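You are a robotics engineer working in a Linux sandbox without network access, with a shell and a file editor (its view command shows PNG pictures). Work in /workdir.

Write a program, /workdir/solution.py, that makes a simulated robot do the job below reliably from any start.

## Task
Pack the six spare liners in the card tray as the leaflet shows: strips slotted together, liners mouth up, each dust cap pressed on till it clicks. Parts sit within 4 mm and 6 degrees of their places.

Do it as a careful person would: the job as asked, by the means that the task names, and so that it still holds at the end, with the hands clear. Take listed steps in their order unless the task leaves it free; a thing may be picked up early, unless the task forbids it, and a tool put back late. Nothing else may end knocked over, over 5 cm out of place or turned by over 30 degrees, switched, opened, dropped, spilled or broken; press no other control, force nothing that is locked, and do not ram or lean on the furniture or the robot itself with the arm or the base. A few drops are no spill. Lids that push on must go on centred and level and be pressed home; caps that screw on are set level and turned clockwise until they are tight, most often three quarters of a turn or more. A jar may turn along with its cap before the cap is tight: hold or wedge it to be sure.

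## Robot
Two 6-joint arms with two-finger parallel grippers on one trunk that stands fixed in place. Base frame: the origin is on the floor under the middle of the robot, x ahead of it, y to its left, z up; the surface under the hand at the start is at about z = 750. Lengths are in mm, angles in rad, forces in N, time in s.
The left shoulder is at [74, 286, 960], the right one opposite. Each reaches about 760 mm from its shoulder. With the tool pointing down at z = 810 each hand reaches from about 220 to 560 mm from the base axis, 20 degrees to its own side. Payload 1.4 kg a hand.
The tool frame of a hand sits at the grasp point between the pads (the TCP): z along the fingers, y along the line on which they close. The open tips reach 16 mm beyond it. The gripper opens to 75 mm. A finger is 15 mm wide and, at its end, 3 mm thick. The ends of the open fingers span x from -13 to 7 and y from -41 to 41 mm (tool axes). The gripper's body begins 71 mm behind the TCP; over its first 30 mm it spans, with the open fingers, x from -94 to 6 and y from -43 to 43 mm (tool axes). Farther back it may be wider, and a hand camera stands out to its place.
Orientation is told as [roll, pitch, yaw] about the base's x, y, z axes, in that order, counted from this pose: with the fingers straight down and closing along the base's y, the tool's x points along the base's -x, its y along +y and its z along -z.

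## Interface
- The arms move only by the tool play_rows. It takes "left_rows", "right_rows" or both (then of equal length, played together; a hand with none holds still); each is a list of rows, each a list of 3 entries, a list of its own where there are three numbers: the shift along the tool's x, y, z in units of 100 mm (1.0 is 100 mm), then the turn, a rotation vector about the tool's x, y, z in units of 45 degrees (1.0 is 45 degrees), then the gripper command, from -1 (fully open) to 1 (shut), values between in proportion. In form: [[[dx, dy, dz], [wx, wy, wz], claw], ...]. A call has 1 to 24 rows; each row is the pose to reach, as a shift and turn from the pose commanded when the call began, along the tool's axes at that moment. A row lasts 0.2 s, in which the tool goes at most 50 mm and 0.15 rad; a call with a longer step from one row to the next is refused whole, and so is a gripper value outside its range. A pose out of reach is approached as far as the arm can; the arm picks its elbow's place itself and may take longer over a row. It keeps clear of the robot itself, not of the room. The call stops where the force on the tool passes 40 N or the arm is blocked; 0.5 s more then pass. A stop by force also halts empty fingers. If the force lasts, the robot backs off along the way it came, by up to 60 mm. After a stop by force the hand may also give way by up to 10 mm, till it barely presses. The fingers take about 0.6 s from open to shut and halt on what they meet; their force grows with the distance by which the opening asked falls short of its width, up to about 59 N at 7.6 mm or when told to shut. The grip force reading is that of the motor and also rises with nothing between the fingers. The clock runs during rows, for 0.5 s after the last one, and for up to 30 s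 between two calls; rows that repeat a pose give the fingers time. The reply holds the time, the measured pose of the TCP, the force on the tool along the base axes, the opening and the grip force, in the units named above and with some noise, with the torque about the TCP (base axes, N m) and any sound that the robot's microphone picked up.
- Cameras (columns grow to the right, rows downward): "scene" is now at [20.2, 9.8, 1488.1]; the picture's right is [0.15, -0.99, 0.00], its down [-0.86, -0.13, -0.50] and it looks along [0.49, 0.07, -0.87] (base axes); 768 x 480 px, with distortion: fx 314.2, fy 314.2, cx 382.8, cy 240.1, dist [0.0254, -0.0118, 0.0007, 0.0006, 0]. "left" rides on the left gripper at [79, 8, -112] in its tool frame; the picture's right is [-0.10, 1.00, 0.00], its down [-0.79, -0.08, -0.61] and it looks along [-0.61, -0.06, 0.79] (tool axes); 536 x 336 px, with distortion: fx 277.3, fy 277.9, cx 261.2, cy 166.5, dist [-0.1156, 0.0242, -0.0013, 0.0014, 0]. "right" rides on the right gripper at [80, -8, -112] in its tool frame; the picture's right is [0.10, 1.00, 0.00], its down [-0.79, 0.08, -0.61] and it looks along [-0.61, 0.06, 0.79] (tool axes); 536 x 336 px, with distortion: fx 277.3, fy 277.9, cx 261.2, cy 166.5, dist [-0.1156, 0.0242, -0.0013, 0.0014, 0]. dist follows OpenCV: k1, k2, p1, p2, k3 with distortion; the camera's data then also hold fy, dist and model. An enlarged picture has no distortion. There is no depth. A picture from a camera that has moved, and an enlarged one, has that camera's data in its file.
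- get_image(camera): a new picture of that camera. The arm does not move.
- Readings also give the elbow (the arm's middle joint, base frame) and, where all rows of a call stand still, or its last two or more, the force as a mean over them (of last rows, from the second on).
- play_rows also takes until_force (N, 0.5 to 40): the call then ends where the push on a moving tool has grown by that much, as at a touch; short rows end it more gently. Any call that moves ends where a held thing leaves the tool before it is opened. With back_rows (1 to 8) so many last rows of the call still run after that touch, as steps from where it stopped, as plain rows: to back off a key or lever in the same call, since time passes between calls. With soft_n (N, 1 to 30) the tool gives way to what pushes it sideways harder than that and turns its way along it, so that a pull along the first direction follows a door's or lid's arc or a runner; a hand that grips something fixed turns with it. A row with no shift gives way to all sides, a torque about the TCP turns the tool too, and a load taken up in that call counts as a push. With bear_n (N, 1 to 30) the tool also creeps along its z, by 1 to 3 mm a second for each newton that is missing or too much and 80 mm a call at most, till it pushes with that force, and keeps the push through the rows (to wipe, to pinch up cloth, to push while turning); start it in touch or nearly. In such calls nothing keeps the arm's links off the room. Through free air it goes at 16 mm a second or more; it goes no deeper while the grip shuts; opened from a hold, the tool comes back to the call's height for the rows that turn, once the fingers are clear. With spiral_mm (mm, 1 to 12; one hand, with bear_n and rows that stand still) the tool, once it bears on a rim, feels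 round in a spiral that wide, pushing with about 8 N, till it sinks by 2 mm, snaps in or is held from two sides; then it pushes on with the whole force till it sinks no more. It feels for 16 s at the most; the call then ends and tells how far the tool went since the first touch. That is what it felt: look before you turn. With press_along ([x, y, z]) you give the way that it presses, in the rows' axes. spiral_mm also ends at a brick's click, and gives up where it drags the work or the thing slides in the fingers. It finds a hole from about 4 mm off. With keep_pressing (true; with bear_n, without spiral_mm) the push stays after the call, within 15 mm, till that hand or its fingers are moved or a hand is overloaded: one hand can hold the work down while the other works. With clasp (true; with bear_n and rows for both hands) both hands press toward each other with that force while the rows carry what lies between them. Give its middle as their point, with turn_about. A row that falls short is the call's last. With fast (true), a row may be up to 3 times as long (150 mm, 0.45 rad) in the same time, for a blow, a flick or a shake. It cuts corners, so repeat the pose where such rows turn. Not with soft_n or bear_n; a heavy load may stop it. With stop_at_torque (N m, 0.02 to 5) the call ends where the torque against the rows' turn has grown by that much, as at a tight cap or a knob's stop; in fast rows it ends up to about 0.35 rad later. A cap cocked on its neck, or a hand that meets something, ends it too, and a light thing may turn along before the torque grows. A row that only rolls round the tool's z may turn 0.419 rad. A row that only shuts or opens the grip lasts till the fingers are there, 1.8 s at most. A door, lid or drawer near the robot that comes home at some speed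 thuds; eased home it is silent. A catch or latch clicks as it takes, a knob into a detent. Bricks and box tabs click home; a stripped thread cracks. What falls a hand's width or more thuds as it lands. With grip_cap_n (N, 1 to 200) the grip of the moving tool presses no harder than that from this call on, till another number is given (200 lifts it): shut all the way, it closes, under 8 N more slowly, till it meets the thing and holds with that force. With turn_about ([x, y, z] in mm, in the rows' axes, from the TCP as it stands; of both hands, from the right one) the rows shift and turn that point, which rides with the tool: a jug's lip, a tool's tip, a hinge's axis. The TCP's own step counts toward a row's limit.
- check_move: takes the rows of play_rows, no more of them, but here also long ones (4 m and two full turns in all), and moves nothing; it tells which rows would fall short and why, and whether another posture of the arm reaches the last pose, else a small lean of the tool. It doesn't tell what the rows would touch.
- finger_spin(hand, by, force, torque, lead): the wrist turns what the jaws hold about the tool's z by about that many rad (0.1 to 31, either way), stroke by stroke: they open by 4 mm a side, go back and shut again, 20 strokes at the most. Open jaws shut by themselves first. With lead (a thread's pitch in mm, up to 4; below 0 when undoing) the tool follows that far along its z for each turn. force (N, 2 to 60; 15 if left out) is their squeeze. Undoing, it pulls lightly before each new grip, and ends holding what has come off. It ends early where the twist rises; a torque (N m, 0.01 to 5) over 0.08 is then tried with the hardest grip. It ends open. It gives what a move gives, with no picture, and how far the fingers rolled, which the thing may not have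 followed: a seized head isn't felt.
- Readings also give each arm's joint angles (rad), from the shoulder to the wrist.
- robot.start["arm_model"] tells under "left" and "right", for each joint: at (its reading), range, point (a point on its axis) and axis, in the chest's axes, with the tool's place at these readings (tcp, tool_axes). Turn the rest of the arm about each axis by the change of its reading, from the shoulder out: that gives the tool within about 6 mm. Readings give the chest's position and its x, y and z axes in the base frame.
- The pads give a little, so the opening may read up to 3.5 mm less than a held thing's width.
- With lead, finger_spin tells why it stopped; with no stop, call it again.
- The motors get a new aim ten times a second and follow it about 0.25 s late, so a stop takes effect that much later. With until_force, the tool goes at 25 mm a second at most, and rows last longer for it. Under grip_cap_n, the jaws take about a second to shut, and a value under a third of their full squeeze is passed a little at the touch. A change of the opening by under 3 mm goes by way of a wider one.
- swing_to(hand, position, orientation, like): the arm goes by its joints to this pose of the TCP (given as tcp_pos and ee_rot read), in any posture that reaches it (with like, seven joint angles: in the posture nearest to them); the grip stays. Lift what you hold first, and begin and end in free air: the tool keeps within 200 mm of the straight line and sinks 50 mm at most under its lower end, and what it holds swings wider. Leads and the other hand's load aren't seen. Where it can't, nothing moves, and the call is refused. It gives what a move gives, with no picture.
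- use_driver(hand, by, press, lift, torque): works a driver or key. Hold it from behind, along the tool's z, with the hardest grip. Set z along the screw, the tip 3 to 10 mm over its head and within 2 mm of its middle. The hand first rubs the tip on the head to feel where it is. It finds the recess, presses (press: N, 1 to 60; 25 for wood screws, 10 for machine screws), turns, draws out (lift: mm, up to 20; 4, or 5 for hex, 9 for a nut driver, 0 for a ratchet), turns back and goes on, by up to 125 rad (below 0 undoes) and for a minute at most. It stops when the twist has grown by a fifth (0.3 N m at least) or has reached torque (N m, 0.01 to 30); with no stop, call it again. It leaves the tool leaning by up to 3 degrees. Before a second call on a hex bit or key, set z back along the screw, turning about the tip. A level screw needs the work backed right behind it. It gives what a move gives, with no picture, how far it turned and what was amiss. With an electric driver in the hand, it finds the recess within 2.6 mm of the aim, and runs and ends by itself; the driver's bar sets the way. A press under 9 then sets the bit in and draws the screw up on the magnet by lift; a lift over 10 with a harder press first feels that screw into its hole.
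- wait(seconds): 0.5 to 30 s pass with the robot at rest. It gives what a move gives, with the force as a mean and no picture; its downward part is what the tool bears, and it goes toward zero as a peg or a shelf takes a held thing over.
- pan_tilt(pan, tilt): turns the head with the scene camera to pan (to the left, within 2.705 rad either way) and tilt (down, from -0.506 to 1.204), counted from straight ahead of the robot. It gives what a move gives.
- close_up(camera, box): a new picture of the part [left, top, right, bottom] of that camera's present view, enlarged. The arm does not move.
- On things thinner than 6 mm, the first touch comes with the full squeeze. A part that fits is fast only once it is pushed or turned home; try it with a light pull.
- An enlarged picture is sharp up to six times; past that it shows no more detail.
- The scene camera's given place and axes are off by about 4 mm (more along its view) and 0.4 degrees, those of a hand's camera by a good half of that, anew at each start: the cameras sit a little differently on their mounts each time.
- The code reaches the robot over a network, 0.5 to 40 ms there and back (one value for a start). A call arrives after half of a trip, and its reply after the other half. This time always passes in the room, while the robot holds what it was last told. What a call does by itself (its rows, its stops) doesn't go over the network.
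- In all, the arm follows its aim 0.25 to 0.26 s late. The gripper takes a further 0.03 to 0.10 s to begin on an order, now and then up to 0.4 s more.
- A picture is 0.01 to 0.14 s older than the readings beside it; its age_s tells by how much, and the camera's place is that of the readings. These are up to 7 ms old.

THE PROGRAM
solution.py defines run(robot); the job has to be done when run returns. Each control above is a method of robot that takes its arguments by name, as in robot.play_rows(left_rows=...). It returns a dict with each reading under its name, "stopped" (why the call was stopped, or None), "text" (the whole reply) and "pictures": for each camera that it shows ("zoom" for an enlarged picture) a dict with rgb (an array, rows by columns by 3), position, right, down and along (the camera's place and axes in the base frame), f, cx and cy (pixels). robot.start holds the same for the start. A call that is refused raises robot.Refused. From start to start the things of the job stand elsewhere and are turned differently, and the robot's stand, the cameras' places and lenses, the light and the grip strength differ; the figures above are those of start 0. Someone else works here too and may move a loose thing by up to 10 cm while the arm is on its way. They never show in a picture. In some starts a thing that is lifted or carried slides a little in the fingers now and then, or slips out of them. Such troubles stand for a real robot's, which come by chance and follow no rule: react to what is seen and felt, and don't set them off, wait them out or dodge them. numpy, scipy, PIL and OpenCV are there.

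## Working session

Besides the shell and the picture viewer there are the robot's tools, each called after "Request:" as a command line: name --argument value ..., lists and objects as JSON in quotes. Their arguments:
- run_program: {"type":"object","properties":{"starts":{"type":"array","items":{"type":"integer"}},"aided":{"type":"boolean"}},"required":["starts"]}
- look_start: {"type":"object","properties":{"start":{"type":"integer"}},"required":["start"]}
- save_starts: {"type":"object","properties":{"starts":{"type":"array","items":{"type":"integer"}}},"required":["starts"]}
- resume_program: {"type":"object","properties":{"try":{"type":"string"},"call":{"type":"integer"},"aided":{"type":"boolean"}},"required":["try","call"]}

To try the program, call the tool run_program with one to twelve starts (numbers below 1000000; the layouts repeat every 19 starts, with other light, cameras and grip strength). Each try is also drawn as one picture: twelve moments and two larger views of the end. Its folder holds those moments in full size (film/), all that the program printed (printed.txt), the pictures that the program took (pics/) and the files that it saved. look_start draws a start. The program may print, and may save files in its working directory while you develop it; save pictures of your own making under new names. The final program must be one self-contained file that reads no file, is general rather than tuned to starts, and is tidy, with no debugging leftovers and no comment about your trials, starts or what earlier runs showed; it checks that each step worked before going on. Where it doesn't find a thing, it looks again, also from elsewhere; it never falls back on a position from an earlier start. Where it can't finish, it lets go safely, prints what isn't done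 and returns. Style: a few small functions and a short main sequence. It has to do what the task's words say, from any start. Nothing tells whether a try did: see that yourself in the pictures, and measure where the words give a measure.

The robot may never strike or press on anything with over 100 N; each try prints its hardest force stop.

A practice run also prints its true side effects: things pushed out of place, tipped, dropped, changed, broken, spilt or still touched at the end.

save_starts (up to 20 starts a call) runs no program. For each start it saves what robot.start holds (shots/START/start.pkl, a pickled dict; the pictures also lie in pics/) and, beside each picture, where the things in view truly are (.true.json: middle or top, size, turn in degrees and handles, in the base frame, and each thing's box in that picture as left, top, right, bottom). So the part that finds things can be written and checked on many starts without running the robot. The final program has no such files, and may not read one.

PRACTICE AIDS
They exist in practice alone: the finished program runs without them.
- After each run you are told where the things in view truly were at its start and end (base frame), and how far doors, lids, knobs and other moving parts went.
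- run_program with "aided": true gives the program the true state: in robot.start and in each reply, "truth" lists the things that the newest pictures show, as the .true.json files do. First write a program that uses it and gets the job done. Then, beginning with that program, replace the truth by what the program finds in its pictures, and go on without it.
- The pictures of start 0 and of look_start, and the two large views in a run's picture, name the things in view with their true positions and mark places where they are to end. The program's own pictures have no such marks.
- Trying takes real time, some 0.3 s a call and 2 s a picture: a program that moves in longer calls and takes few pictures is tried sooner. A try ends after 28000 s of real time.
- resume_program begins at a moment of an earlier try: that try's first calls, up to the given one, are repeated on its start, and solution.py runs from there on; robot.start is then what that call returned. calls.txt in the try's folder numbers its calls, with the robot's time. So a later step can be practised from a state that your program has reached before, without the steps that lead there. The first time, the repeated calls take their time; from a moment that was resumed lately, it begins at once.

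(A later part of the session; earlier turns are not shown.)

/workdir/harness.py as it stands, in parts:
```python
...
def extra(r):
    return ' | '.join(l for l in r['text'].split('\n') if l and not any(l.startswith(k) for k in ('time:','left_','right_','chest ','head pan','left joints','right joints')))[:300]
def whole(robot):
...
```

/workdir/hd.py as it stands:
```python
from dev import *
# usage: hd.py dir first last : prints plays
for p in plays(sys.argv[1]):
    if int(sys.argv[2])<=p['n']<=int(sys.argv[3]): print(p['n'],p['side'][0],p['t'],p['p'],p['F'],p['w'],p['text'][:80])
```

```bash
cd /workdir; cat > sm <<'E'
#!/bin/bash
grep -E 'PLAN|SETBACK|END|Error|   ! [0-9]* [^h]|thud|crack' runs/$1/log.txt | sed -e 's/PLAN //' -e 's/ t[0-9]* / /' -e 's/ 7[0-9][0-9]\.0\]/]/g' -e 's/pitch //' | ./lg ${2:-120}
E
chmod +x sm; grep -v '_cal\]' runs/031_start1/log.txt | head -20 | ./lg 130; ./sm 031_start10; ./sm 031_start4 | grep -v 'liner 0\|cap 0'; ./sm 031_start14 | tail -12
```

```text
  [001_stock] missing [0, 0, 0, 0]
PLAN #62 t144 left tray 8.72 [487 121 750] -> [447 61 750] pitch [0.8 0.8]
  [016_tray] [-3.4 -0.4 0.2 0.1 0.4 -0.3] 1.00 167 err[-4.2 -9.1 0.2] tilt 0/0
gripped 7.40 [0 -0.1 1.3]
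  [017_tray] [2 0.3 2 0.1 0.4 0.4] 0.95 183 err[-4.6 -8.9 2] tilt 0/0
PLAN #79 t188 right long strip 2.03 [606 -176 756] -> [447 64 753] pitch [35.6 35]
  [018_see] [0.5 -9.9 -0.8 0.5 0 0.2] 0.80 104 err[-13.8 -6.8 -0.9] tilt 0/0
gripped 3.20 [1 -1.3 -0.1]
lifted 2.70 [-2.7 -10 -13.5] [-2.7 -1.2 -2.4]
lifted 2.70 [-2.5 -10.1 -11.6] [-0.2 -1.5 -1.7]
lifted 2.70 [-2.8 -8.9 -9.1] [-2.4 -2 -1.4]
  [019_tray] [1.8 11.5 -5.1 0.7 0.3 0.3] 1.00 208 err[-15.7 -6.5 -5.1] tilt 1/0
  [020_far_strip] [-12.4 -4.8 -14.9 -0.7 15.6 0.2] 0.98 190 err[-4.1 -6.4 0.7] tilt 17/17
SETBACK #100 t230 a pose is out of the right arm's reach @ put_strip reach
  [021_headtray] [0.8 -11.7 0.2 -0.1 -0.1 -0.3] 0.91 262 err[-4.4 -6.4 0.2] tilt 0/0
SETBACK #102 t232 no arm can carry the next part @ fetch
  [022_headtray] [0 -0.2 0.3 -0.2 0 0] 0.90 260 err[-4.3 -6.4 0.3] tilt 0/0
SETBACK #105 t236 no arm can carry the next part @ fetch
  [023_headtray] [0 -0.1 0.3 -0.2 0 0] 0.90 260 err[-4.3 -6.4 0.3] tilt 0/0
SETBACK #107 t238 no arm can carry the next part @ fetch
#72 left liner 2.13 [439 290] tilt40 -> [310 10] [15.2 25]
#91 left tray 4.25 [386 146] -> [366 126] [0.9 0.9]
#105 right long strip 0.19 [563 -119] -> [366 128] [30 30]
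SETBACK #177 the long strip does not find its grooves @ put_strip find_grooves
#184 right long strip 0.05 [26 0 47] tilt150 -> [364 132] [179.2 30.1]
#216 right short strip 0.77 [473 -119] -> [390 127] [25 25]
#262 right short strip 1.09 [518 -119] -> [322 129] [20 20]
#311 left tray 0.00 [348 126] -> [378 142] [0.8 0.8]
#330 left liner 0.18 [589 510] -> [443 110] [35 35]
#353 left liner 0.20 [390 611] -> [440 177] [30 30]
#375 left liner 0.19 [326 495] -> [378 108] [30 30]
SETBACK #393 the liner does not go down to its place @ put_liner lower
#397 left liner 0.19 [39 0 75] tilt150 -> [379 108] [179.2 29.9]
SETBACK #402 the liner does not go down to its place @ put_liner lower
#407 left liner 0.19 [39 0 75] tilt150 -> [379 108] [179.2 29.9]
#418 left liner 0.20 [310 10] -> [376 173] [30 30]
#439 left liner 0.19 [294 369] -> [312 108] [30 30]
#472 left liner 4.74 [537 281] tilt90 -> [530 250] [24.8 75]
#494 left liner 0.25 [530 250] -> [311 173] [30 30]
#516 left cap 0.00 [337 278] -> [424 176 870] [10 10]
   ! 519 stops so far: 1, the hardest at 40 N | stopped in row 8 (left hand): the force on the tool passed its limit at 
SETBACK #519 the left arm stopped in row 8 (left hand): the force on the tool passed its limit at 40 N (the readings are
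   ! 520 stops so far: 1, the hardest at 40 N
   ! 521 stops so far: 1, the hardest at 40 N
#527 left cap 0.00 [375 -21] -> [484 226 870] [10 10.4]
   ! 528 stops so far: 1, the hardest at 40 N
   ! 529 stops so far: 1, the hardest at 40 N
   ! 530 stops so far: 1, the hardest at 40 N
   ! 532 stops so far: 1, the hardest at 40 N
   ! 533 stops so far: 1, the hardest at 40 N
   ! 534 stops so far: 1, the hardest at 40 N
   ! 535 stops so far: 1, the hardest at 40 N
   ! 536 stops so far: 1, the hardest at 40 N
   ! 537 stops so far: 1, the hardest at 40 N
   ! 538 stops so far: 1, the hardest at 40 N
   ! 539 stops so far: 1, the hardest at 40 N
   ! 540 stops so far: 1, the hardest at 40 N
   ! 541 stops so far: 1, the hardest at 40 N
   ! 542 stops so far: 1, the hardest at 40 N
   ! 543 stops so far: 1, the hardest at 40 N
   ! 545 stops so far: 1, the hardest at 40 N
   ! 546 stops so far: 1, the hardest at 40 N
   ! 547 stops so far: 1, the hardest at 40 N
   ! 548 stops so far: 1, the hardest at 40 N
   ! 549 stops so far: 1, the hardest at 40 N
   ! 550 stops so far: 1, the hardest at 40 N
   ! 551 stops so far: 1, the hardest at 40 N
   ! 553 stops so far: 1, the hardest at 40 N
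   ! 554 stops so far: 1, the hardest at 40 N
   ! 555 stops so far: 1, the hardest at 40 N
#555 left cap 0.00 [444 -3] -> [419 225 870] [10 10.4]
   ! 556 stops so far: 1, the hardest at 40 N
   ! 557 stops so far: 1, the hardest at 40 N
   ! 558 stops so far: 1, the hardest at 40 N
   ! 560 stops so far: 1, the hardest at 40 N
   ! 561 stops so far: 1, the hardest at 40 N
   ! 562 stops so far: 1, the hardest at 40 N
   ! 563 stops so far: 1, the hardest at 40 N
   ! 564 stops so far: 1, the hardest at 40 N
   ! 565 stops so far: 1, the hardest at 40 N
   ! 566 stops so far: 1, the hardest at 40 N
   ! 567 stops so far: 1, the hardest at 40 N
   ! 568 stops so far: 1, the hardest at 40 N
   ! 569 stops so far: 1, the hardest at 40 N
   ! 571 stops so far: 1, the hardest at 40 N
   ! 572 stops so far: 1, the hardest at 40 N
   ! 573 stops so far: 1, the hardest at 40 N
   ! 574 stops so far: 1, the hardest at 40 N
   ! 575 stops so far: 1, the hardest at 40 N
   ! 576 stops so far: 1, the hardest at 40 N
   ! 577 stops so far: 1, the hardest at 40 N
   ! 578 stops so far: 1, the hardest at 40 N
   ! 579 stops so far: 1, the hardest at 40 N
   ! 581 stops so far: 1, the hardest at 40 N
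   ! 582 stops so far: 1, the hardest at 40 N
   ! 583 stops so far: 1, the hardest at 40 N
   ! 584 stops so far: 1, the hardest at 40 N
   ! 585 stops so far: 1, the hardest at 40 N
   ! 586 stops so far: 1, the hardest at 40 N
   ! 587 stops so far: 1, the hardest at 40 N
   ! 588 stops so far: 1, the hardest at 40 N
   ! 589 stops so far: 1, the hardest at 40 N
   ! 590 stops so far: 1, the hardest at 40 N
   ! 591 stops so far: 1, the hardest at 40 N
SETBACK #592 a liner's lip is not in sight @ put_cap see_lip
   ! 593 stops so far: 1, the hardest at 40 N
#594 left cap 0.00 [1 0 20] tilt170 -> [419 226 870] [179.2 10]
   ! 595 stops so far: 1, the hardest at 40 N
   ! 597 stops so far: 1, the hardest at 40 N
   ! 598 stops so far: 1, the hardest at 40 N
   ! 599 stops so far: 1, the hardest at 40 N
   ! 600 stops so far: 1, the hardest at 40 N
   ! 601 stops so far: 1, the hardest at 40 N
   ! 602 stops so far: 1, the hardest at 40 N
   ! 603 stops so far: 1, the hardest at 40 N
   ! 604 stops so far: 1, the hardest at 40 N
   ! 605 stops so far: 1, the hardest at 40 N
   ! 606 stops so far: 1, the hardest at 40 N
SETBACK #607 a liner's lip is not in sight @ put_cap see_lip
   ! 608 stops so far: 1, the hardest at 40 N
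#609 left cap 0.00 [1 0 20] tilt170 -> [419 226 870] [179.2 10]
   ! 610 stops so far: 1, the hardest at 40 N
   ! 612 stops so far: 1, the hardest at 40 N
   ! 613 stops so far: 1, the hardest at 40 N
   ! 614 stops so far: 1, the hardest at 40 N
   ! 615 stops so far: 1, the hardest at 40 N
   ! 616 stops so far: 1, the hardest at 40 N
   ! 617 stops so far: 1, the hardest at 40 N
   ! 618 stops so far: 1, the hardest at 40 N
   ! 619 stops so far: 1, the hardest at 40 N
   ! 620 stops so far: 1, the hardest at 40 N
   ! 621 stops so far: 1, the hardest at 40 N
   ! 622 stops so far: 1, the hardest at 40 N
   ! 624 stops so far: 1, the hardest at 40 N
   ! 625 stops so far: 1, the hardest at 40 N
   ! 626 stops so far: 1, the hardest at 40 N
   ! 627 stops so far: 1, the hardest at 40 N
   ! 628 stops so far: 1, the hardest at 40 N
   ! 629 stops so far: 1, the hardest at 40 N
   ! 630 stops so far: 1, the hardest at 40 N
   ! 631 stops so far: 1, the hardest at 40 N
   ! 632 stops so far: 1, the hardest at 40 N
   ! 633 stops so far: 1, the hardest at 40 N
   ! 634 stops so far: 1, the hardest at 40 N
   ! 635 stops so far: 1, the hardest at 40 N
SETBACK #636 a liner's lip is not in sight @ put_cap see_lip
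#637 left cap 0.00 [1 0 20] tilt170 -> [419 226 870] [179.2 10]
   ! 638 stops so far: 1, the hardest at 40 N
   ! 640 stops so far: 1, the hardest at 40 N
   ! 641 stops so far: 1, the hardest at 40 N
   ! 642 stops so far: 1, the hardest at 40 N
   ! 643 stops so far: 1, the hardest at 40 N
   ! 644 stops so far: 1, the hardest at 40 N
   ! 645 stops so far: 1, the hardest at 40 N
   ! 646 stops so far: 1, the hardest at 40 N
   ! 647 stops so far: 1, the hardest at 40 N
   ! 648 stops so far: 1, the hardest at 40 N
   ! 650 stops so far: 1, the hardest at 40 N
   ! 651 stops so far: 1, the hardest at 40 N
   ! 652 stops so far: 1, the hardest at 40 N
   ! 653 stops so far: 1, the hardest at 40 N
   ! 654 stops so far: 1, the hardest at 40 N
   ! 655 stops so far: 1, the hardest at 40 N
   ! 656 stops so far: 1, the hardest at 40 N
   ! 657 stops so far: 1, the hardest at 40 N
   ! 658 stops so far: 1, the hardest at 40 N
   ! 659 stops so far: 1, the hardest at 40 N
SETBACK #660 a liner's lip is not in sight @ put_cap see_lip
#661 left cap 0.00 [1 0 20] tilt170 -> [420 226 870] [179.2 10]
   ! 662 stops so far: 1, the hardest at 40 N
   ! 664 stops so far: 1, the hardest at 40 N
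   ! 665 stops so far: 1, the hardest at 40 N
   ! 666 stops so far: 1, the hardest at 40 N
   ! 667 stops so far: 1, the hardest at 40 N
   ! 668 stops so far: 1, the hardest at 40 N
   ! 669 stops so far: 1, the hardest at 40 N
   ! 670 stops so far: 1, the hardest at 40 N
   ! 671 stops so far: 1, the hardest at 40 N
   ! 672 stops so far: 1, the hardest at 40 N
   ! 673 stops so far: 1, the hardest at 40 N
   ! 674 stops so far: 1, the hardest at 40 N
   ! 676 stops so far: 1, the hardest at 40 N
   ! 677 stops so far: 1, the hardest at 40 N
   ! 678 stops so far: 1, the hardest at 40 N
   ! 679 stops so far: 1, the hardest at 40 N
   ! 680 stops so far: 1, the hardest at 40 N
   ! 681 stops so far: 1, the hardest at 40 N
   ! 682 stops so far: 1, the hardest at 40 N
   ! 683 stops so far: 1, the hardest at 40 N
   ! 684 stops so far: 1, the hardest at 40 N
   ! 685 stops so far: 1, the hardest at 40 N
   ! 686 stops so far: 1, the hardest at 40 N
   ! 687 stops so far: 1, the hardest at 40 N
   ! 689 stops so far: 1, the hardest at 40 N
   ! 690 stops so far: 1, the hardest at 40 N
   ! 691 stops so far: 1, the hardest at 40 N
   ! 692 stops so far: 1, the hardest at 40 N
   ! 693 stops so far: 1, the hardest at 40 N
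   ! 694 stops so far: 1, the hardest at 40 N
   ! 695 stops so far: 1, the hardest at 40 N
   ! 696 stops so far: 1, the hardest at 40 N
   ! 698 stops so far: 1, the hardest at 40 N
   ! 699 stops so far: 1, the hardest at 40 N
   ! 700 stops so far: 1, the hardest at 40 N
#700 left cap 0.06 [353 -163] -> [485 162 870] [20 20]
   ! 701 stops so far: 1, the hardest at 40 N
   ! 702 stops so far: 1, the hardest at 40 N
   ! 703 stops so far: 1, the hardest at 40 N
   ! 705 stops so far: 1, the hardest at 40 N
   ! 706 stops so far: 1, the hardest at 40 N
   ! 707 stops so far: 1, the hardest at 40 N
   ! 708 stops so far: 1, the hardest at 40 N
   ! 709 stops so far: 1, the hardest at 40 N
   ! 710 stops so far: 1, the hardest at 40 N
   ! 711 stops so far: 1, the hardest at 40 N
   ! 712 stops so far: 1, the hardest at 40 N
   ! 713 stops so far: 1, the hardest at 40 N
   ! 715 stops so far: 1, the hardest at 40 N
   ! 716 stops so far: 1, the hardest at 40 N
   ! 717 stops so far: 1, the hardest at 40 N
   ! 718 stops so far: 1, the hardest at 40 N
   ! 719 stops so far: 1, the hardest at 40 N
   ! 720 stops so far: 1, the hardest at 40 N
   ! 721 stops so far: 1, the hardest at 40 N
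   ! 723 stops so far: 1, the hardest at 40 N
   ! 724 stops so far: 1, the hardest at 40 N
   ! 725 stops so far: 1, the hardest at 40 N
#725 left cap 0.21 [532 84] -> [355 225 870] [10 10]
   ! 726 stops so far: 1, the hardest at 40 N
   ! 727 stops so far: 1, the hardest at 40 N
   ! 729 stops so far: 1, the hardest at 40 N
   ! 730 stops so far: 1, the hardest at 40 N
   ! 731 stops so far: 1, the hardest at 40 N
   ! 732 stops so far: 1, the hardest at 40 N
   ! 733 stops so far: 1, the hardest at 40 N
   ! 734 stops so far: 1, the hardest at 40 N
   ! 735 stops so far: 1, the hardest at 40 N
   ! 736 stops so far: 1, the hardest at 40 N
   ! 737 stops so far: 1, the hardest at 40 N
   ! 738 stops so far: 1, the hardest at 40 N
   ! 740 stops so far: 1, the hardest at 40 N
   ! 741 stops so far: 1, the hardest at 40 N
   ! 742 stops so far: 1, the hardest at 40 N
   ! 743 stops so far: 1, the hardest at 40 N
   ! 744 stops so far: 1, the hardest at 40 N
   ! 745 stops so far: 1, the hardest at 40 N
   ! 746 stops so far: 1, the hardest at 40 N
   ! 748 stops so far: 1, the hardest at 40 N
   ! 749 stops so far: 1, the hardest at 40 N
   ! 750 stops so far: 1, the hardest at 40 N
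#750 left cap 0.48 [329 284] -> [420 161 870] [35 35]
   ! 751 stops so far: 1, the hardest at 40 N
   ! 752 stops so far: 1, the hardest at 40 N
   ! 753 stops so far: 1, the hardest at 40 N
   ! 755 stops so far: 1, the hardest at 40 N
   ! 756 stops so far: 1, the hardest at 40 N
   ! 757 stops so far: 1, the hardest at 40 N
   ! 758 stops so far: 1, the hardest at 40 N
   ! 759 stops so far: 1, the hardest at 40 N
   ! 760 stops so far: 1, the hardest at 40 N
   ! 761 stops so far: 1, the hardest at 40 N
   ! 762 stops so far: 1, the hardest at 40 N
   ! 763 stops so far: 1, the hardest at 40 N
   ! 765 stops so far: 1, the hardest at 40 N
   ! 766 stops so far: 1, the hardest at 40 N
   ! 767 stops so far: 1, the hardest at 40 N
   ! 768 stops so far: 1, the hardest at 40 N
   ! 769 stops so far: 1, the hardest at 40 N
   ! 770 stops so far: 1, the hardest at 40 N
   ! 771 stops so far: 1, the hardest at 40 N
   ! 772 stops so far: 1, the hardest at 40 N
   ! 773 stops so far: 1, the hardest at 40 N
   ! 775 stops so far: 1, the hardest at 40 N
   ! 776 stops so far: 1, the hardest at 40 N
   ! 777 stops so far: 1, the hardest at 40 N
#777 right cap 0.30 [346 -258] -> [355 160 870] [30 30]
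   ! 778 stops so far: 1, the hardest at 40 N
   ! 779 stops so far: 1, the hardest at 40 N
   ! 780 stops so far: 1, the hardest at 40 N
   ! 781 stops so far: 1, the hardest at 40 N
   ! 782 stops so far: 1, the hardest at 40 N
   ! 784 stops so far: 1, the hardest at 40 N
   ! 785 stops so far: 1, the hardest at 40 N
   ! 786 stops so far: 1, the hardest at 40 N
   ! 787 stops so far: 1, the hardest at 40 N
   ! 788 stops so far: 1, the hardest at 40 N
   ! 789 stops so far: 1, the hardest at 40 N
   ! 790 stops so far: 1, the hardest at 40 N
   ! 791 stops so far: 1, the hardest at 40 N
   ! 792 stops so far: 1, the hardest at 40 N
   ! 794 stops so far: 1, the hardest at 40 N
   ! 795 stops so far: 1, the hardest at 40 N
   ! 796 stops so far: 1, the hardest at 40 N
   ! 797 stops so far: 1, the hardest at 40 N
   ! 798 stops so far: 1, the hardest at 40 N
   ! 799 stops so far: 1, the hardest at 40 N
   ! 800 stops so far: 1, the hardest at 40 N
   ! 801 stops so far: 1, the hardest at 40 N
   ! 802 stops so far: 1, the hardest at 40 N
   ! 803 stops so far: 1, the hardest at 40 N
   ! 805 stops so far: 1, the hardest at 40 N
   ! 806 stops so far: 1, the hardest at 40 N
   ! 807 stops so far: 1, the hardest at 40 N
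   ! 808 stops so far: 1, the hardest at 40 N
   ! 809 stops so far: 1, the hardest at 40 N
< truncated lines 307-479 >
... the hardest at 40 N
   ! 349 stops so far: 1, the hardest at 40 N
   ! 350 stops so far: 1, the hardest at 40 N
   ! 351 stops so far: 1, the hardest at 40 N
   ! 352 stops so far: 1, the hardest at 40 N
   ! 353 stops so far: 1, the hardest at 40 N
   ! 354 stops so far: 1, the hardest at 40 N
   ! 355 stops so far: 1, the hardest at 40 N
   ! 356 stops so far: 1, the hardest at 40 N
   ! 357 stops so far: 1, the hardest at 40 N
   ! 359 stops so far: 1, the hardest at 40 N
   ! 360 stops so far: 1, the hardest at 40 N
   ! 361 stops so far: 1, the hardest at 40 N
   ! 362 stops so far: 1, the hardest at 40 N
   ! 363 stops so far: 1, the hardest at 40 N
   ! 364 stops so far: 1, the hardest at 40 N
   ! 365 stops so far: 1, the hardest at 40 N
   ! 366 stops so far: 1, the hardest at 40 N
   ! 367 stops so far: 1, the hardest at 40 N
   ! 370 stops so far: 1, the hardest at 40 N
   ! 371 stops so far: 1, the hardest at 40 N
   ! 372 stops so far: 1, the hardest at 40 N
   ! 373 stops so far: 1, the hardest at 40 N
   ! 374 stops so far: 1, the hardest at 40 N
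   ! 375 stops so far: 1, the hardest at 40 N
   ! 376 stops so far: 1, the hardest at 40 N
   ! 377 stops so far: 1, the hardest at 40 N
   ! 378 stops so far: 1, the hardest at 40 N
   ! 380 stops so far: 1, the hardest at 40 N
   ! 381 stops so far: 1, the hardest at 40 N
   ! 382 stops so far: 1, the hardest at 40 N
   ! 383 stops so far: 1, the hardest at 40 N
   ! 384 stops so far: 1, the hardest at 40 N
   ! 385 stops so far: 1, the hardest at 40 N
   ! 386 stops so far: 1, the hardest at 40 N
   ! 387 stops so far: 1, the hardest at 40 N
   ! 388 stops so far: 1, the hardest at 40 N
   ! 389 stops so far: 1, the hardest at 40 N
   ! 392 stops so far: 1, the hardest at 40 N
   ! 393 stops so far: 1, the hardest at 40 N
   ! 394 stops so far: 1, the hardest at 40 N
   ! 395 stops so far: 1, the hardest at 40 N
   ! 396 stops so far: 1, the hardest at 40 N
   ! 397 stops so far: 1, the hardest at 40 N
   ! 398 stops so far: 1, the hardest at 40 N
   ! 399 stops so far: 1, the hardest at 40 N
   ! 400 stops so far: 1, the hardest at 40 N
   ! 401 stops so far: 1, the hardest at 40 N
   ! 402 stops so far: 1, the hardest at 40 N
   ! 404 stops so far: 1, the hardest at 40 N
   ! 405 stops so far: 1, the hardest at 40 N
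   ! 406 stops so far: 1, the hardest at 40 N
   ! 407 stops so far: 1, the hardest at 40 N
   ! 408 stops so far: 1, the hardest at 40 N
   ! 409 stops so far: 1, the hardest at 40 N
   ! 410 stops so far: 1, the hardest at 40 N
   ! 411 stops so far: 1, the hardest at 40 N
   ! 412 stops so far: 1, the hardest at 40 N
   ! 414 stops so far: 1, the hardest at 40 N
   ! 415 stops so far: 1, the hardest at 40 N
   ! 416 stops so far: 1, the hardest at 40 N
   ! 417 stops so far: 1, the hardest at 40 N
   ! 418 stops so far: 1, the hardest at 40 N
   ! 419 stops so far: 1, the hardest at 40 N
   ! 420 stops so far: 1, the hardest at 40 N
   ! 421 stops so far: 1, the hardest at 40 N
   ! 423 stops so far: 1, the hardest at 40 N
   ! 424 stops so far: 1, the hardest at 40 N
   ! 425 stops so far: 1, the hardest at 40 N
   ! 426 stops so far: 1, the hardest at 40 N
   ! 427 stops so far: 1, the hardest at 40 N
   ! 428 stops so far: 1, the hardest at 40 N
   ! 429 stops so far: 1, the hardest at 40 N
   ! 430 stops so far: 1, the hardest at 40 N
   ! 432 stops so far: 1, the hardest at 40 N
   ! 433 stops so far: 1, the hardest at 40 N
   ! 434 stops so far: 1, the hardest at 40 N
   ! 435 stops so far: 1, the hardest at 40 N
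   ! 436 stops so far: 1, the hardest at 40 N
   ! 437 stops so far: 1, the hardest at 40 N
   ! 438 stops so far: 1, the hardest at 40 N
   ! 440 stops so far: 1, the hardest at 40 N
   ! 441 stops so far: 1, the hardest at 40 N
   ! 442 stops so far: 1, the hardest at 40 N
   ! 443 stops so far: 1, the hardest at 40 N
   ! 444 stops so far: 1, the hardest at 40 N
   ! 445 stops so far: 1, the hardest at 40 N
   ! 447 stops so far: 1, the hardest at 40 N
   ! 448 stops so far: 1, the hardest at 40 N
   ! 449 stops so far: 1, the hardest at 40 N
   ! 450 stops so far: 1, the hardest at 40 N
   ! 451 stops so far: 1, the hardest at 40 N
   ! 452 stops so far: 1, the hardest at 40 N
   ! 453 stops so far: 1, the hardest at 40 N
   ! 454 stops so far: 1, the hardest at 40 N
   ! 455 stops so far: 1, the hardest at 40 N
   ! 456 stops so far: 1, the hardest at 40 N
   ! 457 stops so far: 1, the hardest at 40 N
   ! 458 stops so far: 1, the hardest at 40 N
   ! 459 stops so far: 1, the hardest at 40 N
   ! 461 stops so far: 1, the hardest at 40 N
   ! 462 stops so far: 1, the hardest at 40 N
   ! 463 stops so far: 1, the hardest at 40 N
   ! 464 stops so far: 1, the hardest at 40 N
   ! 465 stops so far: 1, the hardest at 40 N
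   ! 466 stops so far: 1, the hardest at 40 N
   ! 467 stops so far: 1, the hardest at 40 N
   ! 468 stops so far: 1, the hardest at 40 N
   ! 469 stops so far: 1, the hardest at 40 N
   ! 470 stops so far: 1, the hardest at 40 N
   ! 472 stops so far: 1, the hardest at 40 N
   ! 473 stops so far: 1, the hardest at 40 N
   ! 474 stops so far: 1, the hardest at 40 N
   ! 475 stops so far: 1, the hardest at 40 N
   ! 476 stops so far: 1, the hardest at 40 N
   ! 477 stops so far: 1, the hardest at 40 N
   ! 478 stops so far: 1, the hardest at 40 N
   ! 479 stops so far: 1, the hardest at 40 N
   ! 481 stops so far: 1, the hardest at 40 N
   ! 482 stops so far: 1, the hardest at 40 N
   ! 483 stops so far: 1, the hardest at 40 N
   ! 484 stops so far: 1, the hardest at 40 N
   ! 485 stops so far: 1, the hardest at 40 N
   ! 486 stops so far: 1, the hardest at 40 N
   ! 487 stops so far: 1, the hardest at 40 N
   ! 488 stops so far: 1, the hardest at 40 N
   ! 490 stops so far: 1, the hardest at 40 N
   ! 491 stops so far: 1, the hardest at 40 N
   ! 492 stops so far: 1, the hardest at 40 N
   ! 493 stops so far: 1, the hardest at 40 N
   ! 494 stops so far: 1, the hardest at 40 N
   ! 495 stops so far: 1, the hardest at 40 N
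   ! 497 stops so far: 1, the hardest at 40 N
   ! 498 stops so far: 1, the hardest at 40 N
   ! 499 stops so far: 1, the hardest at 40 N
   ! 500 stops so far: 1, the hardest at 40 N
   ! 501 stops so far: 1, the hardest at 40 N
   ! 503 stops so far: 1, the hardest at 40 N
   ! 504 stops so far: 1, the hardest at 40 N
   ! 505 stops so far: 1, the hardest at 40 N
   ! 506 stops so far: 1, the hardest at 40 N
   ! 507 stops so far: 1, the hardest at 40 N
   ! 508 stops so far: 1, the hardest at 40 N
   ! 509 stops so far: 1, the hardest at 40 N
   ! 510 stops so far: 1, the hardest at 40 N
   ! 511 stops so far: 1, the hardest at 40 N
   ! 512 stops so far: 1, the hardest at 40 N
   ! 514 stops so far: 1, the hardest at 40 N
   ! 515 stops so far: 1, the hardest at 40 N
   ! 516 stops so far: 1, the hardest at 40 N
   ! 517 stops so far: 1, the hardest at 40 N
   ! 518 stops so far: 1, the hardest at 40 N
   ! 519 stops so far: 1, the hardest at 40 N
   ! 520 stops so far: 1, the hardest at 40 N
   ! 521 stops so far: 1, the hardest at 40 N
   ! 522 stops so far: 1, the hardest at 40 N
   ! 523 stops so far: 1, the hardest at 40 N
   ! 525 stops so far: 1, the hardest at 40 N
   ! 526 stops so far: 1, the hardest at 40 N
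   ! 527 stops so far: 1, the hardest at 40 N
   ! 528 stops so far: 1, the hardest at 40 N
   ! 529 stops so far: 1, the hardest at 40 N
   ! 530 stops so far: 1, the hardest at 40 N
   ! 532 stops so far: 1, the hardest at 40 N
   ! 533 stops so far: 1, the hardest at 40 N
   ! 534 stops so far: 1, the hardest at 40 N
   ! 535 stops so far: 1, the hardest at 40 N
   ! 536 stops so far: 1, the hardest at 40 N
   ! 537 stops so far: 1, the hardest at 40 N
   ! 538 stops so far: 1, the hardest at 40 N
   ! 539 stops so far: 1, the hardest at 40 N
   ! 541 stops so far: 1, the hardest at 40 N
   ! 542 stops so far: 1, the hardest at 40 N
   ! 543 stops so far: 1, the hardest at 40 N
   ! 544 stops so far: 1, the hardest at 40 N
   ! 545 stops so far: 1, the hardest at 40 N
   ! 546 stops so far: 1, the hardest at 40 N
   ! 547 stops so far: 1, the hardest at 40 N
   ! 548 stops so far: 1, the hardest at 40 N
   ! 549 stops so far: 1, the hardest at 40 N
   ! 551 stops so far: 1, the hardest at 40 N
   ! 552 stops so far: 1, the hardest at 40 N
   ! 553 stops so far: 1, the hardest at 40 N
   ! 554 stops so far: 1, the hardest at 40 N
   ! 555 stops so far: 1, the hardest at 40 N
   ! 556 stops so far: 1, the hardest at 40 N
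   ! 557 stops so far: 1, the hardest at 40 N
   ! 558 stops so far: 1, the hardest at 40 N
   ! 560 stops so far: 1, the hardest at 40 N
   ! 561 stops so far: 1, the hardest at 40 N
   ! 562 stops so far: 1, the hardest at 40 N
   ! 563 stops so far: 1, the hardest at 40 N
   ! 564 stops so far: 1, the hardest at 40 N
   ! 566 stops so far: 1, the hardest at 40 N
   ! 567 stops so far: 1, the hardest at 40 N
   ! 568 stops so far: 1, the hardest at 40 N
   ! 569 stops so far: 1, the hardest at 40 N
   ! 570 stops so far: 1, the hardest at 40 N
   ! 571 stops so far: 1, the hardest at 40 N
   ! 572 stops so far: 1, the hardest at 40 N
   ! 573 stops so far: 1, the hardest at 40 N
   ! 574 stops so far: 1, the hardest at 40 N
   ! 576 stops so far: 1, the hardest at 40 N
   ! 577 stops so far: 1, the hardest at 40 N
   ! 578 stops so far: 1, the hardest at 40 N
   ! 579 stops so far: 1, the hardest at 40 N
   ! 580 stops so far: 1, the hardest at 40 N
   ! 581 stops so far: 1, the hardest at 40 N
   ! 582 stops so far: 1, the hardest at 40 N
   ! 584 stops so far: 1, the hardest at 40 N
   ! 585 stops so far: 1, the hardest at 40 N
   ! 586 stops so far: 1, the hardest at 40 N
#586 left cap 2.78 [712 90] -> [674 155] [45 45]
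   ! 587 stops so far: 1, the hardest at 40 N
   ! 588 stops so far: 1, the hardest at 40 N
   ! 589 stops so far: 1, the hardest at 40 N
   ! 590 stops so far: 1, the hardest at 40 N
   ! 591 stops so far: 1, the hardest at 40 N
   ! 593 stops so far: 1, the hardest at 40 N
   ! 594 stops so far: 1, the hardest at 40 N
   ! 595 stops so far: 1, the hardest at 40 N
   ! 596 stops so far: 1, the hardest at 40 N
   ! 597 stops so far: 1, the hardest at 40 N
   ! 598 stops so far: 1, the hardest at 40 N
SETBACK #599 a cap is not where it was @ fetch pick_up take_hold see
   ! 600 stops so far: 1, the hardest at 40 N
   ! 601 stops so far: 1, the hardest at 40 N
   ! 602 stops so far: 1, the hardest at 40 N
   ! 603 stops so far: 1, the hardest at 40 N
   ! 604 stops so far: 1, the hardest at 40 N
   ! 605 stops so far: 1, the hardest at 40 N
#611 left cap 2.80 [712 90] -> [675 155] [45 45]
   ! 612 stops so far: 1, the hardest at 40 N
   ! 613 stops so far: 1, the hardest at 40 N
   ! 614 stops so far: 1, the hardest at 40 N
   ! 616 stops so far: 1, the hardest at 40 N
   ! 617 stops so far: 1, the hardest at 40 N
   ! 618 stops so far: 1, the hardest at 40 N
   ! 619 stops so far: 1, the hardest at 40 N
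   ! 620 stops so far: 1, the hardest at 40 N
   ! 621 stops so far: 1, the hardest at 40 N
SETBACK #622 a cap is not where it was @ fetch pick_up take_hold see
   ! 623 stops so far: 1, the hardest at 40 N
   ! 624 stops so far: 1, the hardest at 40 N
   ! 625 stops so far: 1, the hardest at 40 N
   ! 626 stops so far: 1, the hardest at 40 N
   ! 627 stops so far: 1, the hardest at 40 N
   ! 628 stops so far: 1, the hardest at 40 N
#634 left cap 2.86 [713 90] -> [675 155] [45 45]
   ! 635 stops so far: 1, the hardest at 40 N
   ! 636 stops so far: 1, the hardest at 40 N
   ! 637 stops so far: 1, the hardest at 40 N
   ! 639 stops so far: 1, the hardest at 40 N
   ! 640 stops so far: 1, the hardest at 40 N
   ! 641 stops so far: 1, the hardest at 40 N
   ! 642 stops so far: 1, the hardest at 40 N
   ! 643 stops so far: 1, the hardest at 40 N
   ! 644 stops so far: 1, the hardest at 40 N
SETBACK #645 a cap is not where it was @ fetch pick_up take_hold see
   ! 646 stops so far: 1, the hardest at 40 N
   ! 647 stops so far: 1, the hardest at 40 N
   ! 648 stops so far: 1, the hardest at 40 N
   ! 649 stops so far: 1, the hardest at 40 N
   ! 650 stops so far: 1, the hardest at 40 N
   ! 651 stops so far: 1, the hardest at 40 N
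#657 left cap 2.86 [713 90] -> [675 155] [45 45]
   ! 658 stops so far: 1, the hardest at 40 N
   ! 659 stops so far: 1, the hardest at 40 N
   ! 660 stops so far: 1, the hardest at 40 N
   ! 662 stops so far: 1, the hardest at 40 N
   ! 663 stops so far: 1, the hardest at 40 N
   ! 664 stops so far: 1, the hardest at 40 N
   ! 665 stops so far: 1, the hardest at 40 N
   ! 666 stops so far: 1, the hardest at 40 N
   ! 667 stops so far: 1, the hardest at 40 N
SETBACK #668 a cap is not where it was @ fetch pick_up take_hold see
   ! 669 stops so far: 1, the hardest at 40 N
   ! 670 stops so far: 1, the hardest at 40 N
   ! 671 stops so far: 1, the hardest at 40 N
   ! 672 stops so far: 1, the hardest at 40 N
   ! 673 stops so far: 1, the hardest at 40 N
#679 left cap 2.94 [713 90] -> [675 155] [45 45]
   ! 680 stops so far: 1, the hardest at 40 N
   ! 681 stops so far: 1, the hardest at 40 N
   ! 682 stops so far: 1, the hardest at 40 N
   ! 684 stops so far: 1, the hardest at 40 N
   ! 685 stops so far: 1, the hardest at 40 N
   ! 686 stops so far: 1, the hardest at 40 N
   ! 687 stops so far: 1, the hardest at 40 N
   ! 688 stops so far: 1, the hardest at 40 N
   ! 689 stops so far: 1, the hardest at 40 N
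SETBACK #690 a cap is not where it was @ fetch pick_up take_hold see
   ! 691 stops so far: 1, the hardest at 40 N
   ! 692 stops so far: 1, the hardest at 40 N
   ! 693 stops so far: 1, the hardest at 40 N
   ! 694 stops so far: 1, the hardest at 40 N
   ! 695 stops so far: 1, the hardest at 40 N
#701 left cap 2.94 [713 90] -> [675 155] [45 45]
   ! 702 stops so far: 1, the hardest at 40 N
   ! 703 stops so far: 1, the hardest at 40 N
   ! 704 stops so far: 1, the hardest at 40 N
   ! 706 stops so far: 1, the hardest at 40 N
   ! 707 stops so far: 1, the hardest at 40 N
   ! 708 stops so far: 1, the hardest at 40 N
   ! 709 stops so far: 1, the hardest at 40 N
   ! 710 stops so far: 1, the hardest at 40 N
   ! 711 stops so far: 1, the hardest at 40 N
SETBACK #712 a cap is not where it was @ fetch pick_up take_hold see
END 712 1431.6 139
#548 right cap 0.72 [682 -164] -> [369 37 870] [40 40]
SETBACK #551 a cap is not where it was @ fetch pick_up take_hold see
#560 right cap 1.57 [747 -127] -> [682 -164] [45 45]
#568 right cap 0.72 [682 -164] -> [369 37 870] [40 40]
SETBACK #571 a cap is not where it was @ fetch pick_up take_hold see
#579 right cap 1.60 [750 -127] -> [685 -164] [45 45]
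#588 right cap 0.72 [685 -164] -> [369 37 870] [40 40]
SETBACK #591 a cap is not where it was @ fetch pick_up take_hold see
#599 right cap 1.66 [752 -127] -> [687 -164] [45 45]
#608 right cap 0.72 [687 -164] -> [369 37 870] [40 40]
SETBACK #611 a cap is not where it was @ fetch pick_up take_hold see
END 611 1230.7 120
```

```bash
cd /workdir && sed -i "s/('time:',/('stops so far','time:',/" harness.py && sed -i -e '/^   ! [0-9]* stops so far: 1, the hardest at 40 N$/d' -e 's/stops so far: 1, the hardest at 40 N | //' runs/031*/log.txt && sed -i 's/| \.\/lg \${2:-120}/| .\/lg ${2:-120} | head -60/' sm && sed -i "s/p\['text'\]\[:80\]/p['text'].replace('stops so far: 1, the hardest at 40 N','')[:50]/" hd.py; grep -h -E '^touch|^slid' runs/031_start{4,14}/log.txt | sed -n '1,2p;13,16p' | ./lg; python3 hd.py runs/031_start10 513 521; grep -B3 'SETBACK.*stopped' runs/031_start4/log.txt | ./lg;  n=$(grep 'SETBACK.*stopped' runs/031_start4/log.txt | sed 's/.*#\([0-9]*\).*/\1/'); python3 hd.py runs/031_start4 $((n-3)) $n; tail -3 runs/031_start4/calls.txt | cut -c1-200
```

```text
touch [4.5 -2.7 3] [0.1 0.3 3]
slid [-41.6 68.3 -10.6] [4.5 -1.3 -0.6]
touch [3 0.5 2.1] [-5.1 0 1.6]
slid [-58.9 -100.5 -10.2] [1.9 0.8 -1]
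touch [2.5 0.4 2.1] [-4.2 -1 1.3]
slid [-72.2 -41.6 -10.2] [3.2 1.4 -1.2]
513 l 1057.8 [290.3, 155.7, 842.4] [-4.3, 1.9, 12.3] 55.9 
514 l 1059.3 [290.6, 155.7, 842.9] [-4.5, 0.2, 6.1] 55.9 
515 l 1060.9 [290.3, 155.7, 842.7] [-1.7, -1.3, 2.1] 63.1 
516 l 1064.2 [251.0, 186.6, 917.5] [-0.3, -1.6, -1.8] 63.1 
517 l 1072.0 [377.9, 161.8, 1069.4] [-0.5, -2.1, 1.8] 74.9 
518 l 1075.5 [341.7, 205.6, 857.0] [-7.6, -2.8, 12.1] 74.9 
519 l 1078.0 [363.1, 249.5, 840.9] [-0.9, -0.3, 0.6] 74.9  | stopped in row 8 (left hand): the force on the 
520 r 1079.5 [99.2, -591.8, 1139.0] [-0.5, -0.3, 0.3] 55.9 
521 l 1084.3 [95.7, 578.2, 1165.1] [-1.1, -1.3, -3.7] 74.9 
lifted 4.10 [-1.2 -2.5 -30.9] [0.9 1.3 -7.4]
lifted 4.10 [-1.5 -2.6 -29.8] [3.9 1.8 -5.9]
   ! 213 stopped in row 7 (right hand): the force on the tool passed its limit at 40 N (the readings are from after the stop)
SETBACK #213 t446 the right arm stopped in row 7 (right hand): the force on the tool passed its limit at 40 N (the readings a
210 r 439.9 [616.2, -154.6, 819.3] [0.9, 1.3, -7.4] 4.1 
211 r 442.5 [615.9, -154.7, 820.4] [3.9, 1.8, -5.9] 4.1 
212 r 443.8 [614.5, -154.7, 821.2] [4.1, 1.3, -5.6] 2.2 
213 r 445.7 [609.9, -147.2, 821.6] [-2.9, 0.1, -3.1] 4.8  | stopped in row 7 (right hand): the force on the
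710 1429.9 s play_rows
711 1431.6 s play_rows
712 1431.6 s close_up
```

```bash
cd /workdir && awk '/^PLAN.*liner/{exit} {print}' runs/031_start4/log.txt | grep -E 'PLAN|grip|lift|far_strip|SETB|^ends' | sed -e 's/^\(ends [0-9] [0-9]\) \[[^]]*\]/\1/' | ./lg 100 | head -64; awk '/^SETBACK/{exit} /far_strip/{p=1} p' runs/031_start10/log.txt | grep -v '_tray' | ./lg 100 | head -20;  grep far_strip runs/031_start10/log.txt | sed -n 2p | ./lg
```

```text
PLAN #61 t153 left tray 25.33 [518 57 750] -> [458 57 750] pitch [0.9 0.9]
SETBACK #67 t173 the tray is not where it was @ drag_tray take_hold see see_tray
PLAN #75 t180
PLAN #75 t180 right long strip 5.99 [668 -117 756] -> [431 17 753] pitch [41.9 35]
gripped 8.90 [1.3 1.5 1.1]
lifted 5.50 [-5.2 -4.8 -22.3] [-1 -0.1 -3.6]
lifted 5.50 [-5.6 -5.4 -21.4] [-0.2 -0.3 -2.6]
lifted 5.50 [-5.7 -6.7 -19.5] [4.1 0.2 -1.1]
  [021_far_strip] [-21.7 1 -1.5 -0.2 17 -0.1] 0.94 181 err[6.3 2.8 -0.8] tilt 17/17
ends 0 0 [-1.2 -0.6] [-10.2 2.5]
ends 1 1 [-0.2 -0.8] [-10.1 -1.7]
ends 2 1 [-0.6 -0.8] [-10.6 -2.3]
ends 3 1 [0.2 -0.1] [-10.8 -1.9]
ends 4 1 [0 -0.3] [-10.7 -2.2]
ends 5 1 [-0.1 -0.4] [-10.4 -2.5]
ends 6 1 [-0.4 0.1] [-10.7 -2.6]
SETBACK #129 t306 the long strip does not find its grooves @ put_strip find_grooves
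PLAN #131 t308 right long strip 0.00 [22 0 70] tilt162 -> [419 10 753] pitch [179.2 17.9]
  [032_far_strip] [0.1 0.5 0.6 -0.1 0.2 0] 0.81 183 err[6.8 2.4 -0.6] tilt 1/0
ends 0 0 [-0.7 -0.8] [-13.3 -1.2]
ends 1 1 [0 1.2] [-14.9 -7.6]
PLAN #158 t354 right short strip 1.91 [578 -116 756] -> [456 13 753] pitch [35.4 35]
gripped 2.20 [0.8 3.2 0.4]
lifted 2.20 [1.8 -0.4 -2.5] [0.3 0.1 -1.1]
  [041_far_strip] [0.1 -2 3.4 0.3 0.2 0] 0.96 130 err[3.8 3 4.1] tilt 1/1
ends 0 0 [-0.1 -0.6] [-9.9 3.1]
ends 1 1 [-1.1 -1.3] [-12.5 -7]
  [049_far_strip] [-1.3 0.4 -2.6 0.5 -0.6 0] 0.94 92 err[6.3 3.9 0.7] tilt 2/1
PLAN #199 t420 right short strip 4.21 [623 -116 756] -> [393 8 753] pitch [41.8 40]
gripped 5.90 [0.8 2.8 1.3]
lifted 4.10 [-1.2 -2 -31.5] [-1.4 1.9 -7.8]
lifted 4.10 [-1.2 -2.5 -30.9] [0.9 1.3 -7.4]
lifted 4.10 [-1.5 -2.6 -29.8] [3.9 1.8 -5.9]
SETBACK #213 t446 the right arm stopped in row 7 (right hand): the force on the tool passed its limi
PLAN #219 t456 right short strip 0.00 [16 0 65] tilt140 -> [394 5 753] pitch [179.2 40.2]
  [053_far_strip] [-7.6 0.4 3.4 0.4 4.2 -0.3] 0.85 135 err[5.8 3.7 1] tilt 4/5
ends 0 0 [1 0.3] [-14.9 -2]
ends 1 1 [0 -0.6] [-16.9 -12]
  [061_far_strip] [-0.3 0.3 -0.8 0.3 1.1 -0.1] 0.88 81 err[8.4 2.7 -1.5] tilt 2/1
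PLAN #246 t500 left tray 0.00 [424 17 750] -> [511 54 750] pitch [0.8 0.9]
gripped 7.40 [0.5 -0.2 0.3]
  [025_far_strip] [-0.6 0.4 -0.4 0.2 -0.4 0.2] 0.93 179 err[3.5 0.7 0.5] tilt 1/1
rubbed [2 2.3] [2.3 -0.5] [2.4 12.3]
ends 0 0 [1.6 2] [-0.1 -2.7] [-2.9 9]
rubbed [0.7 0.9] [3 0.4] [-2.9 6.1]
ends 1 0 [3.2 3.5] [1.1 -1.6] [-3.1 7.6]
rubbed [4.4 4.6] [1.4 0.3] [-2.7 5.7]
ends 2 0 [2.3 2.5] [1.9 1.1] [-2.7 7]
rubbed [1.4 1.6] [3.4 0.3] [-3.3 5.6]
ends 3 0 [2.8 3.1] [1.2 -0.9] [-2.9 7.9]
rubbed [1.7 1.8] [2.6 1.5] [-3.3 4.9]
ends 4 0 [2 2.3] [2.5 -0.4] [-6.3 4.6]
rubbed [3.4 3.6] [6.5 5.2] [-6 2.4]
ends 5 0 [2.9 3.2] [5.2 4.1] [-5.9 4.1]
rubbed [3.7 3.9] [6.6 6.5] [-6.3 1.4]
ends 6 0 [3.8 4] [8.3 6] [-7.3 2.1]
  [036_far_strip] [3.6 0.6 0.7 0.3 -3.9 0.2] 0.85 170 err[3.5 0.3 0.5] tilt 4/4
```

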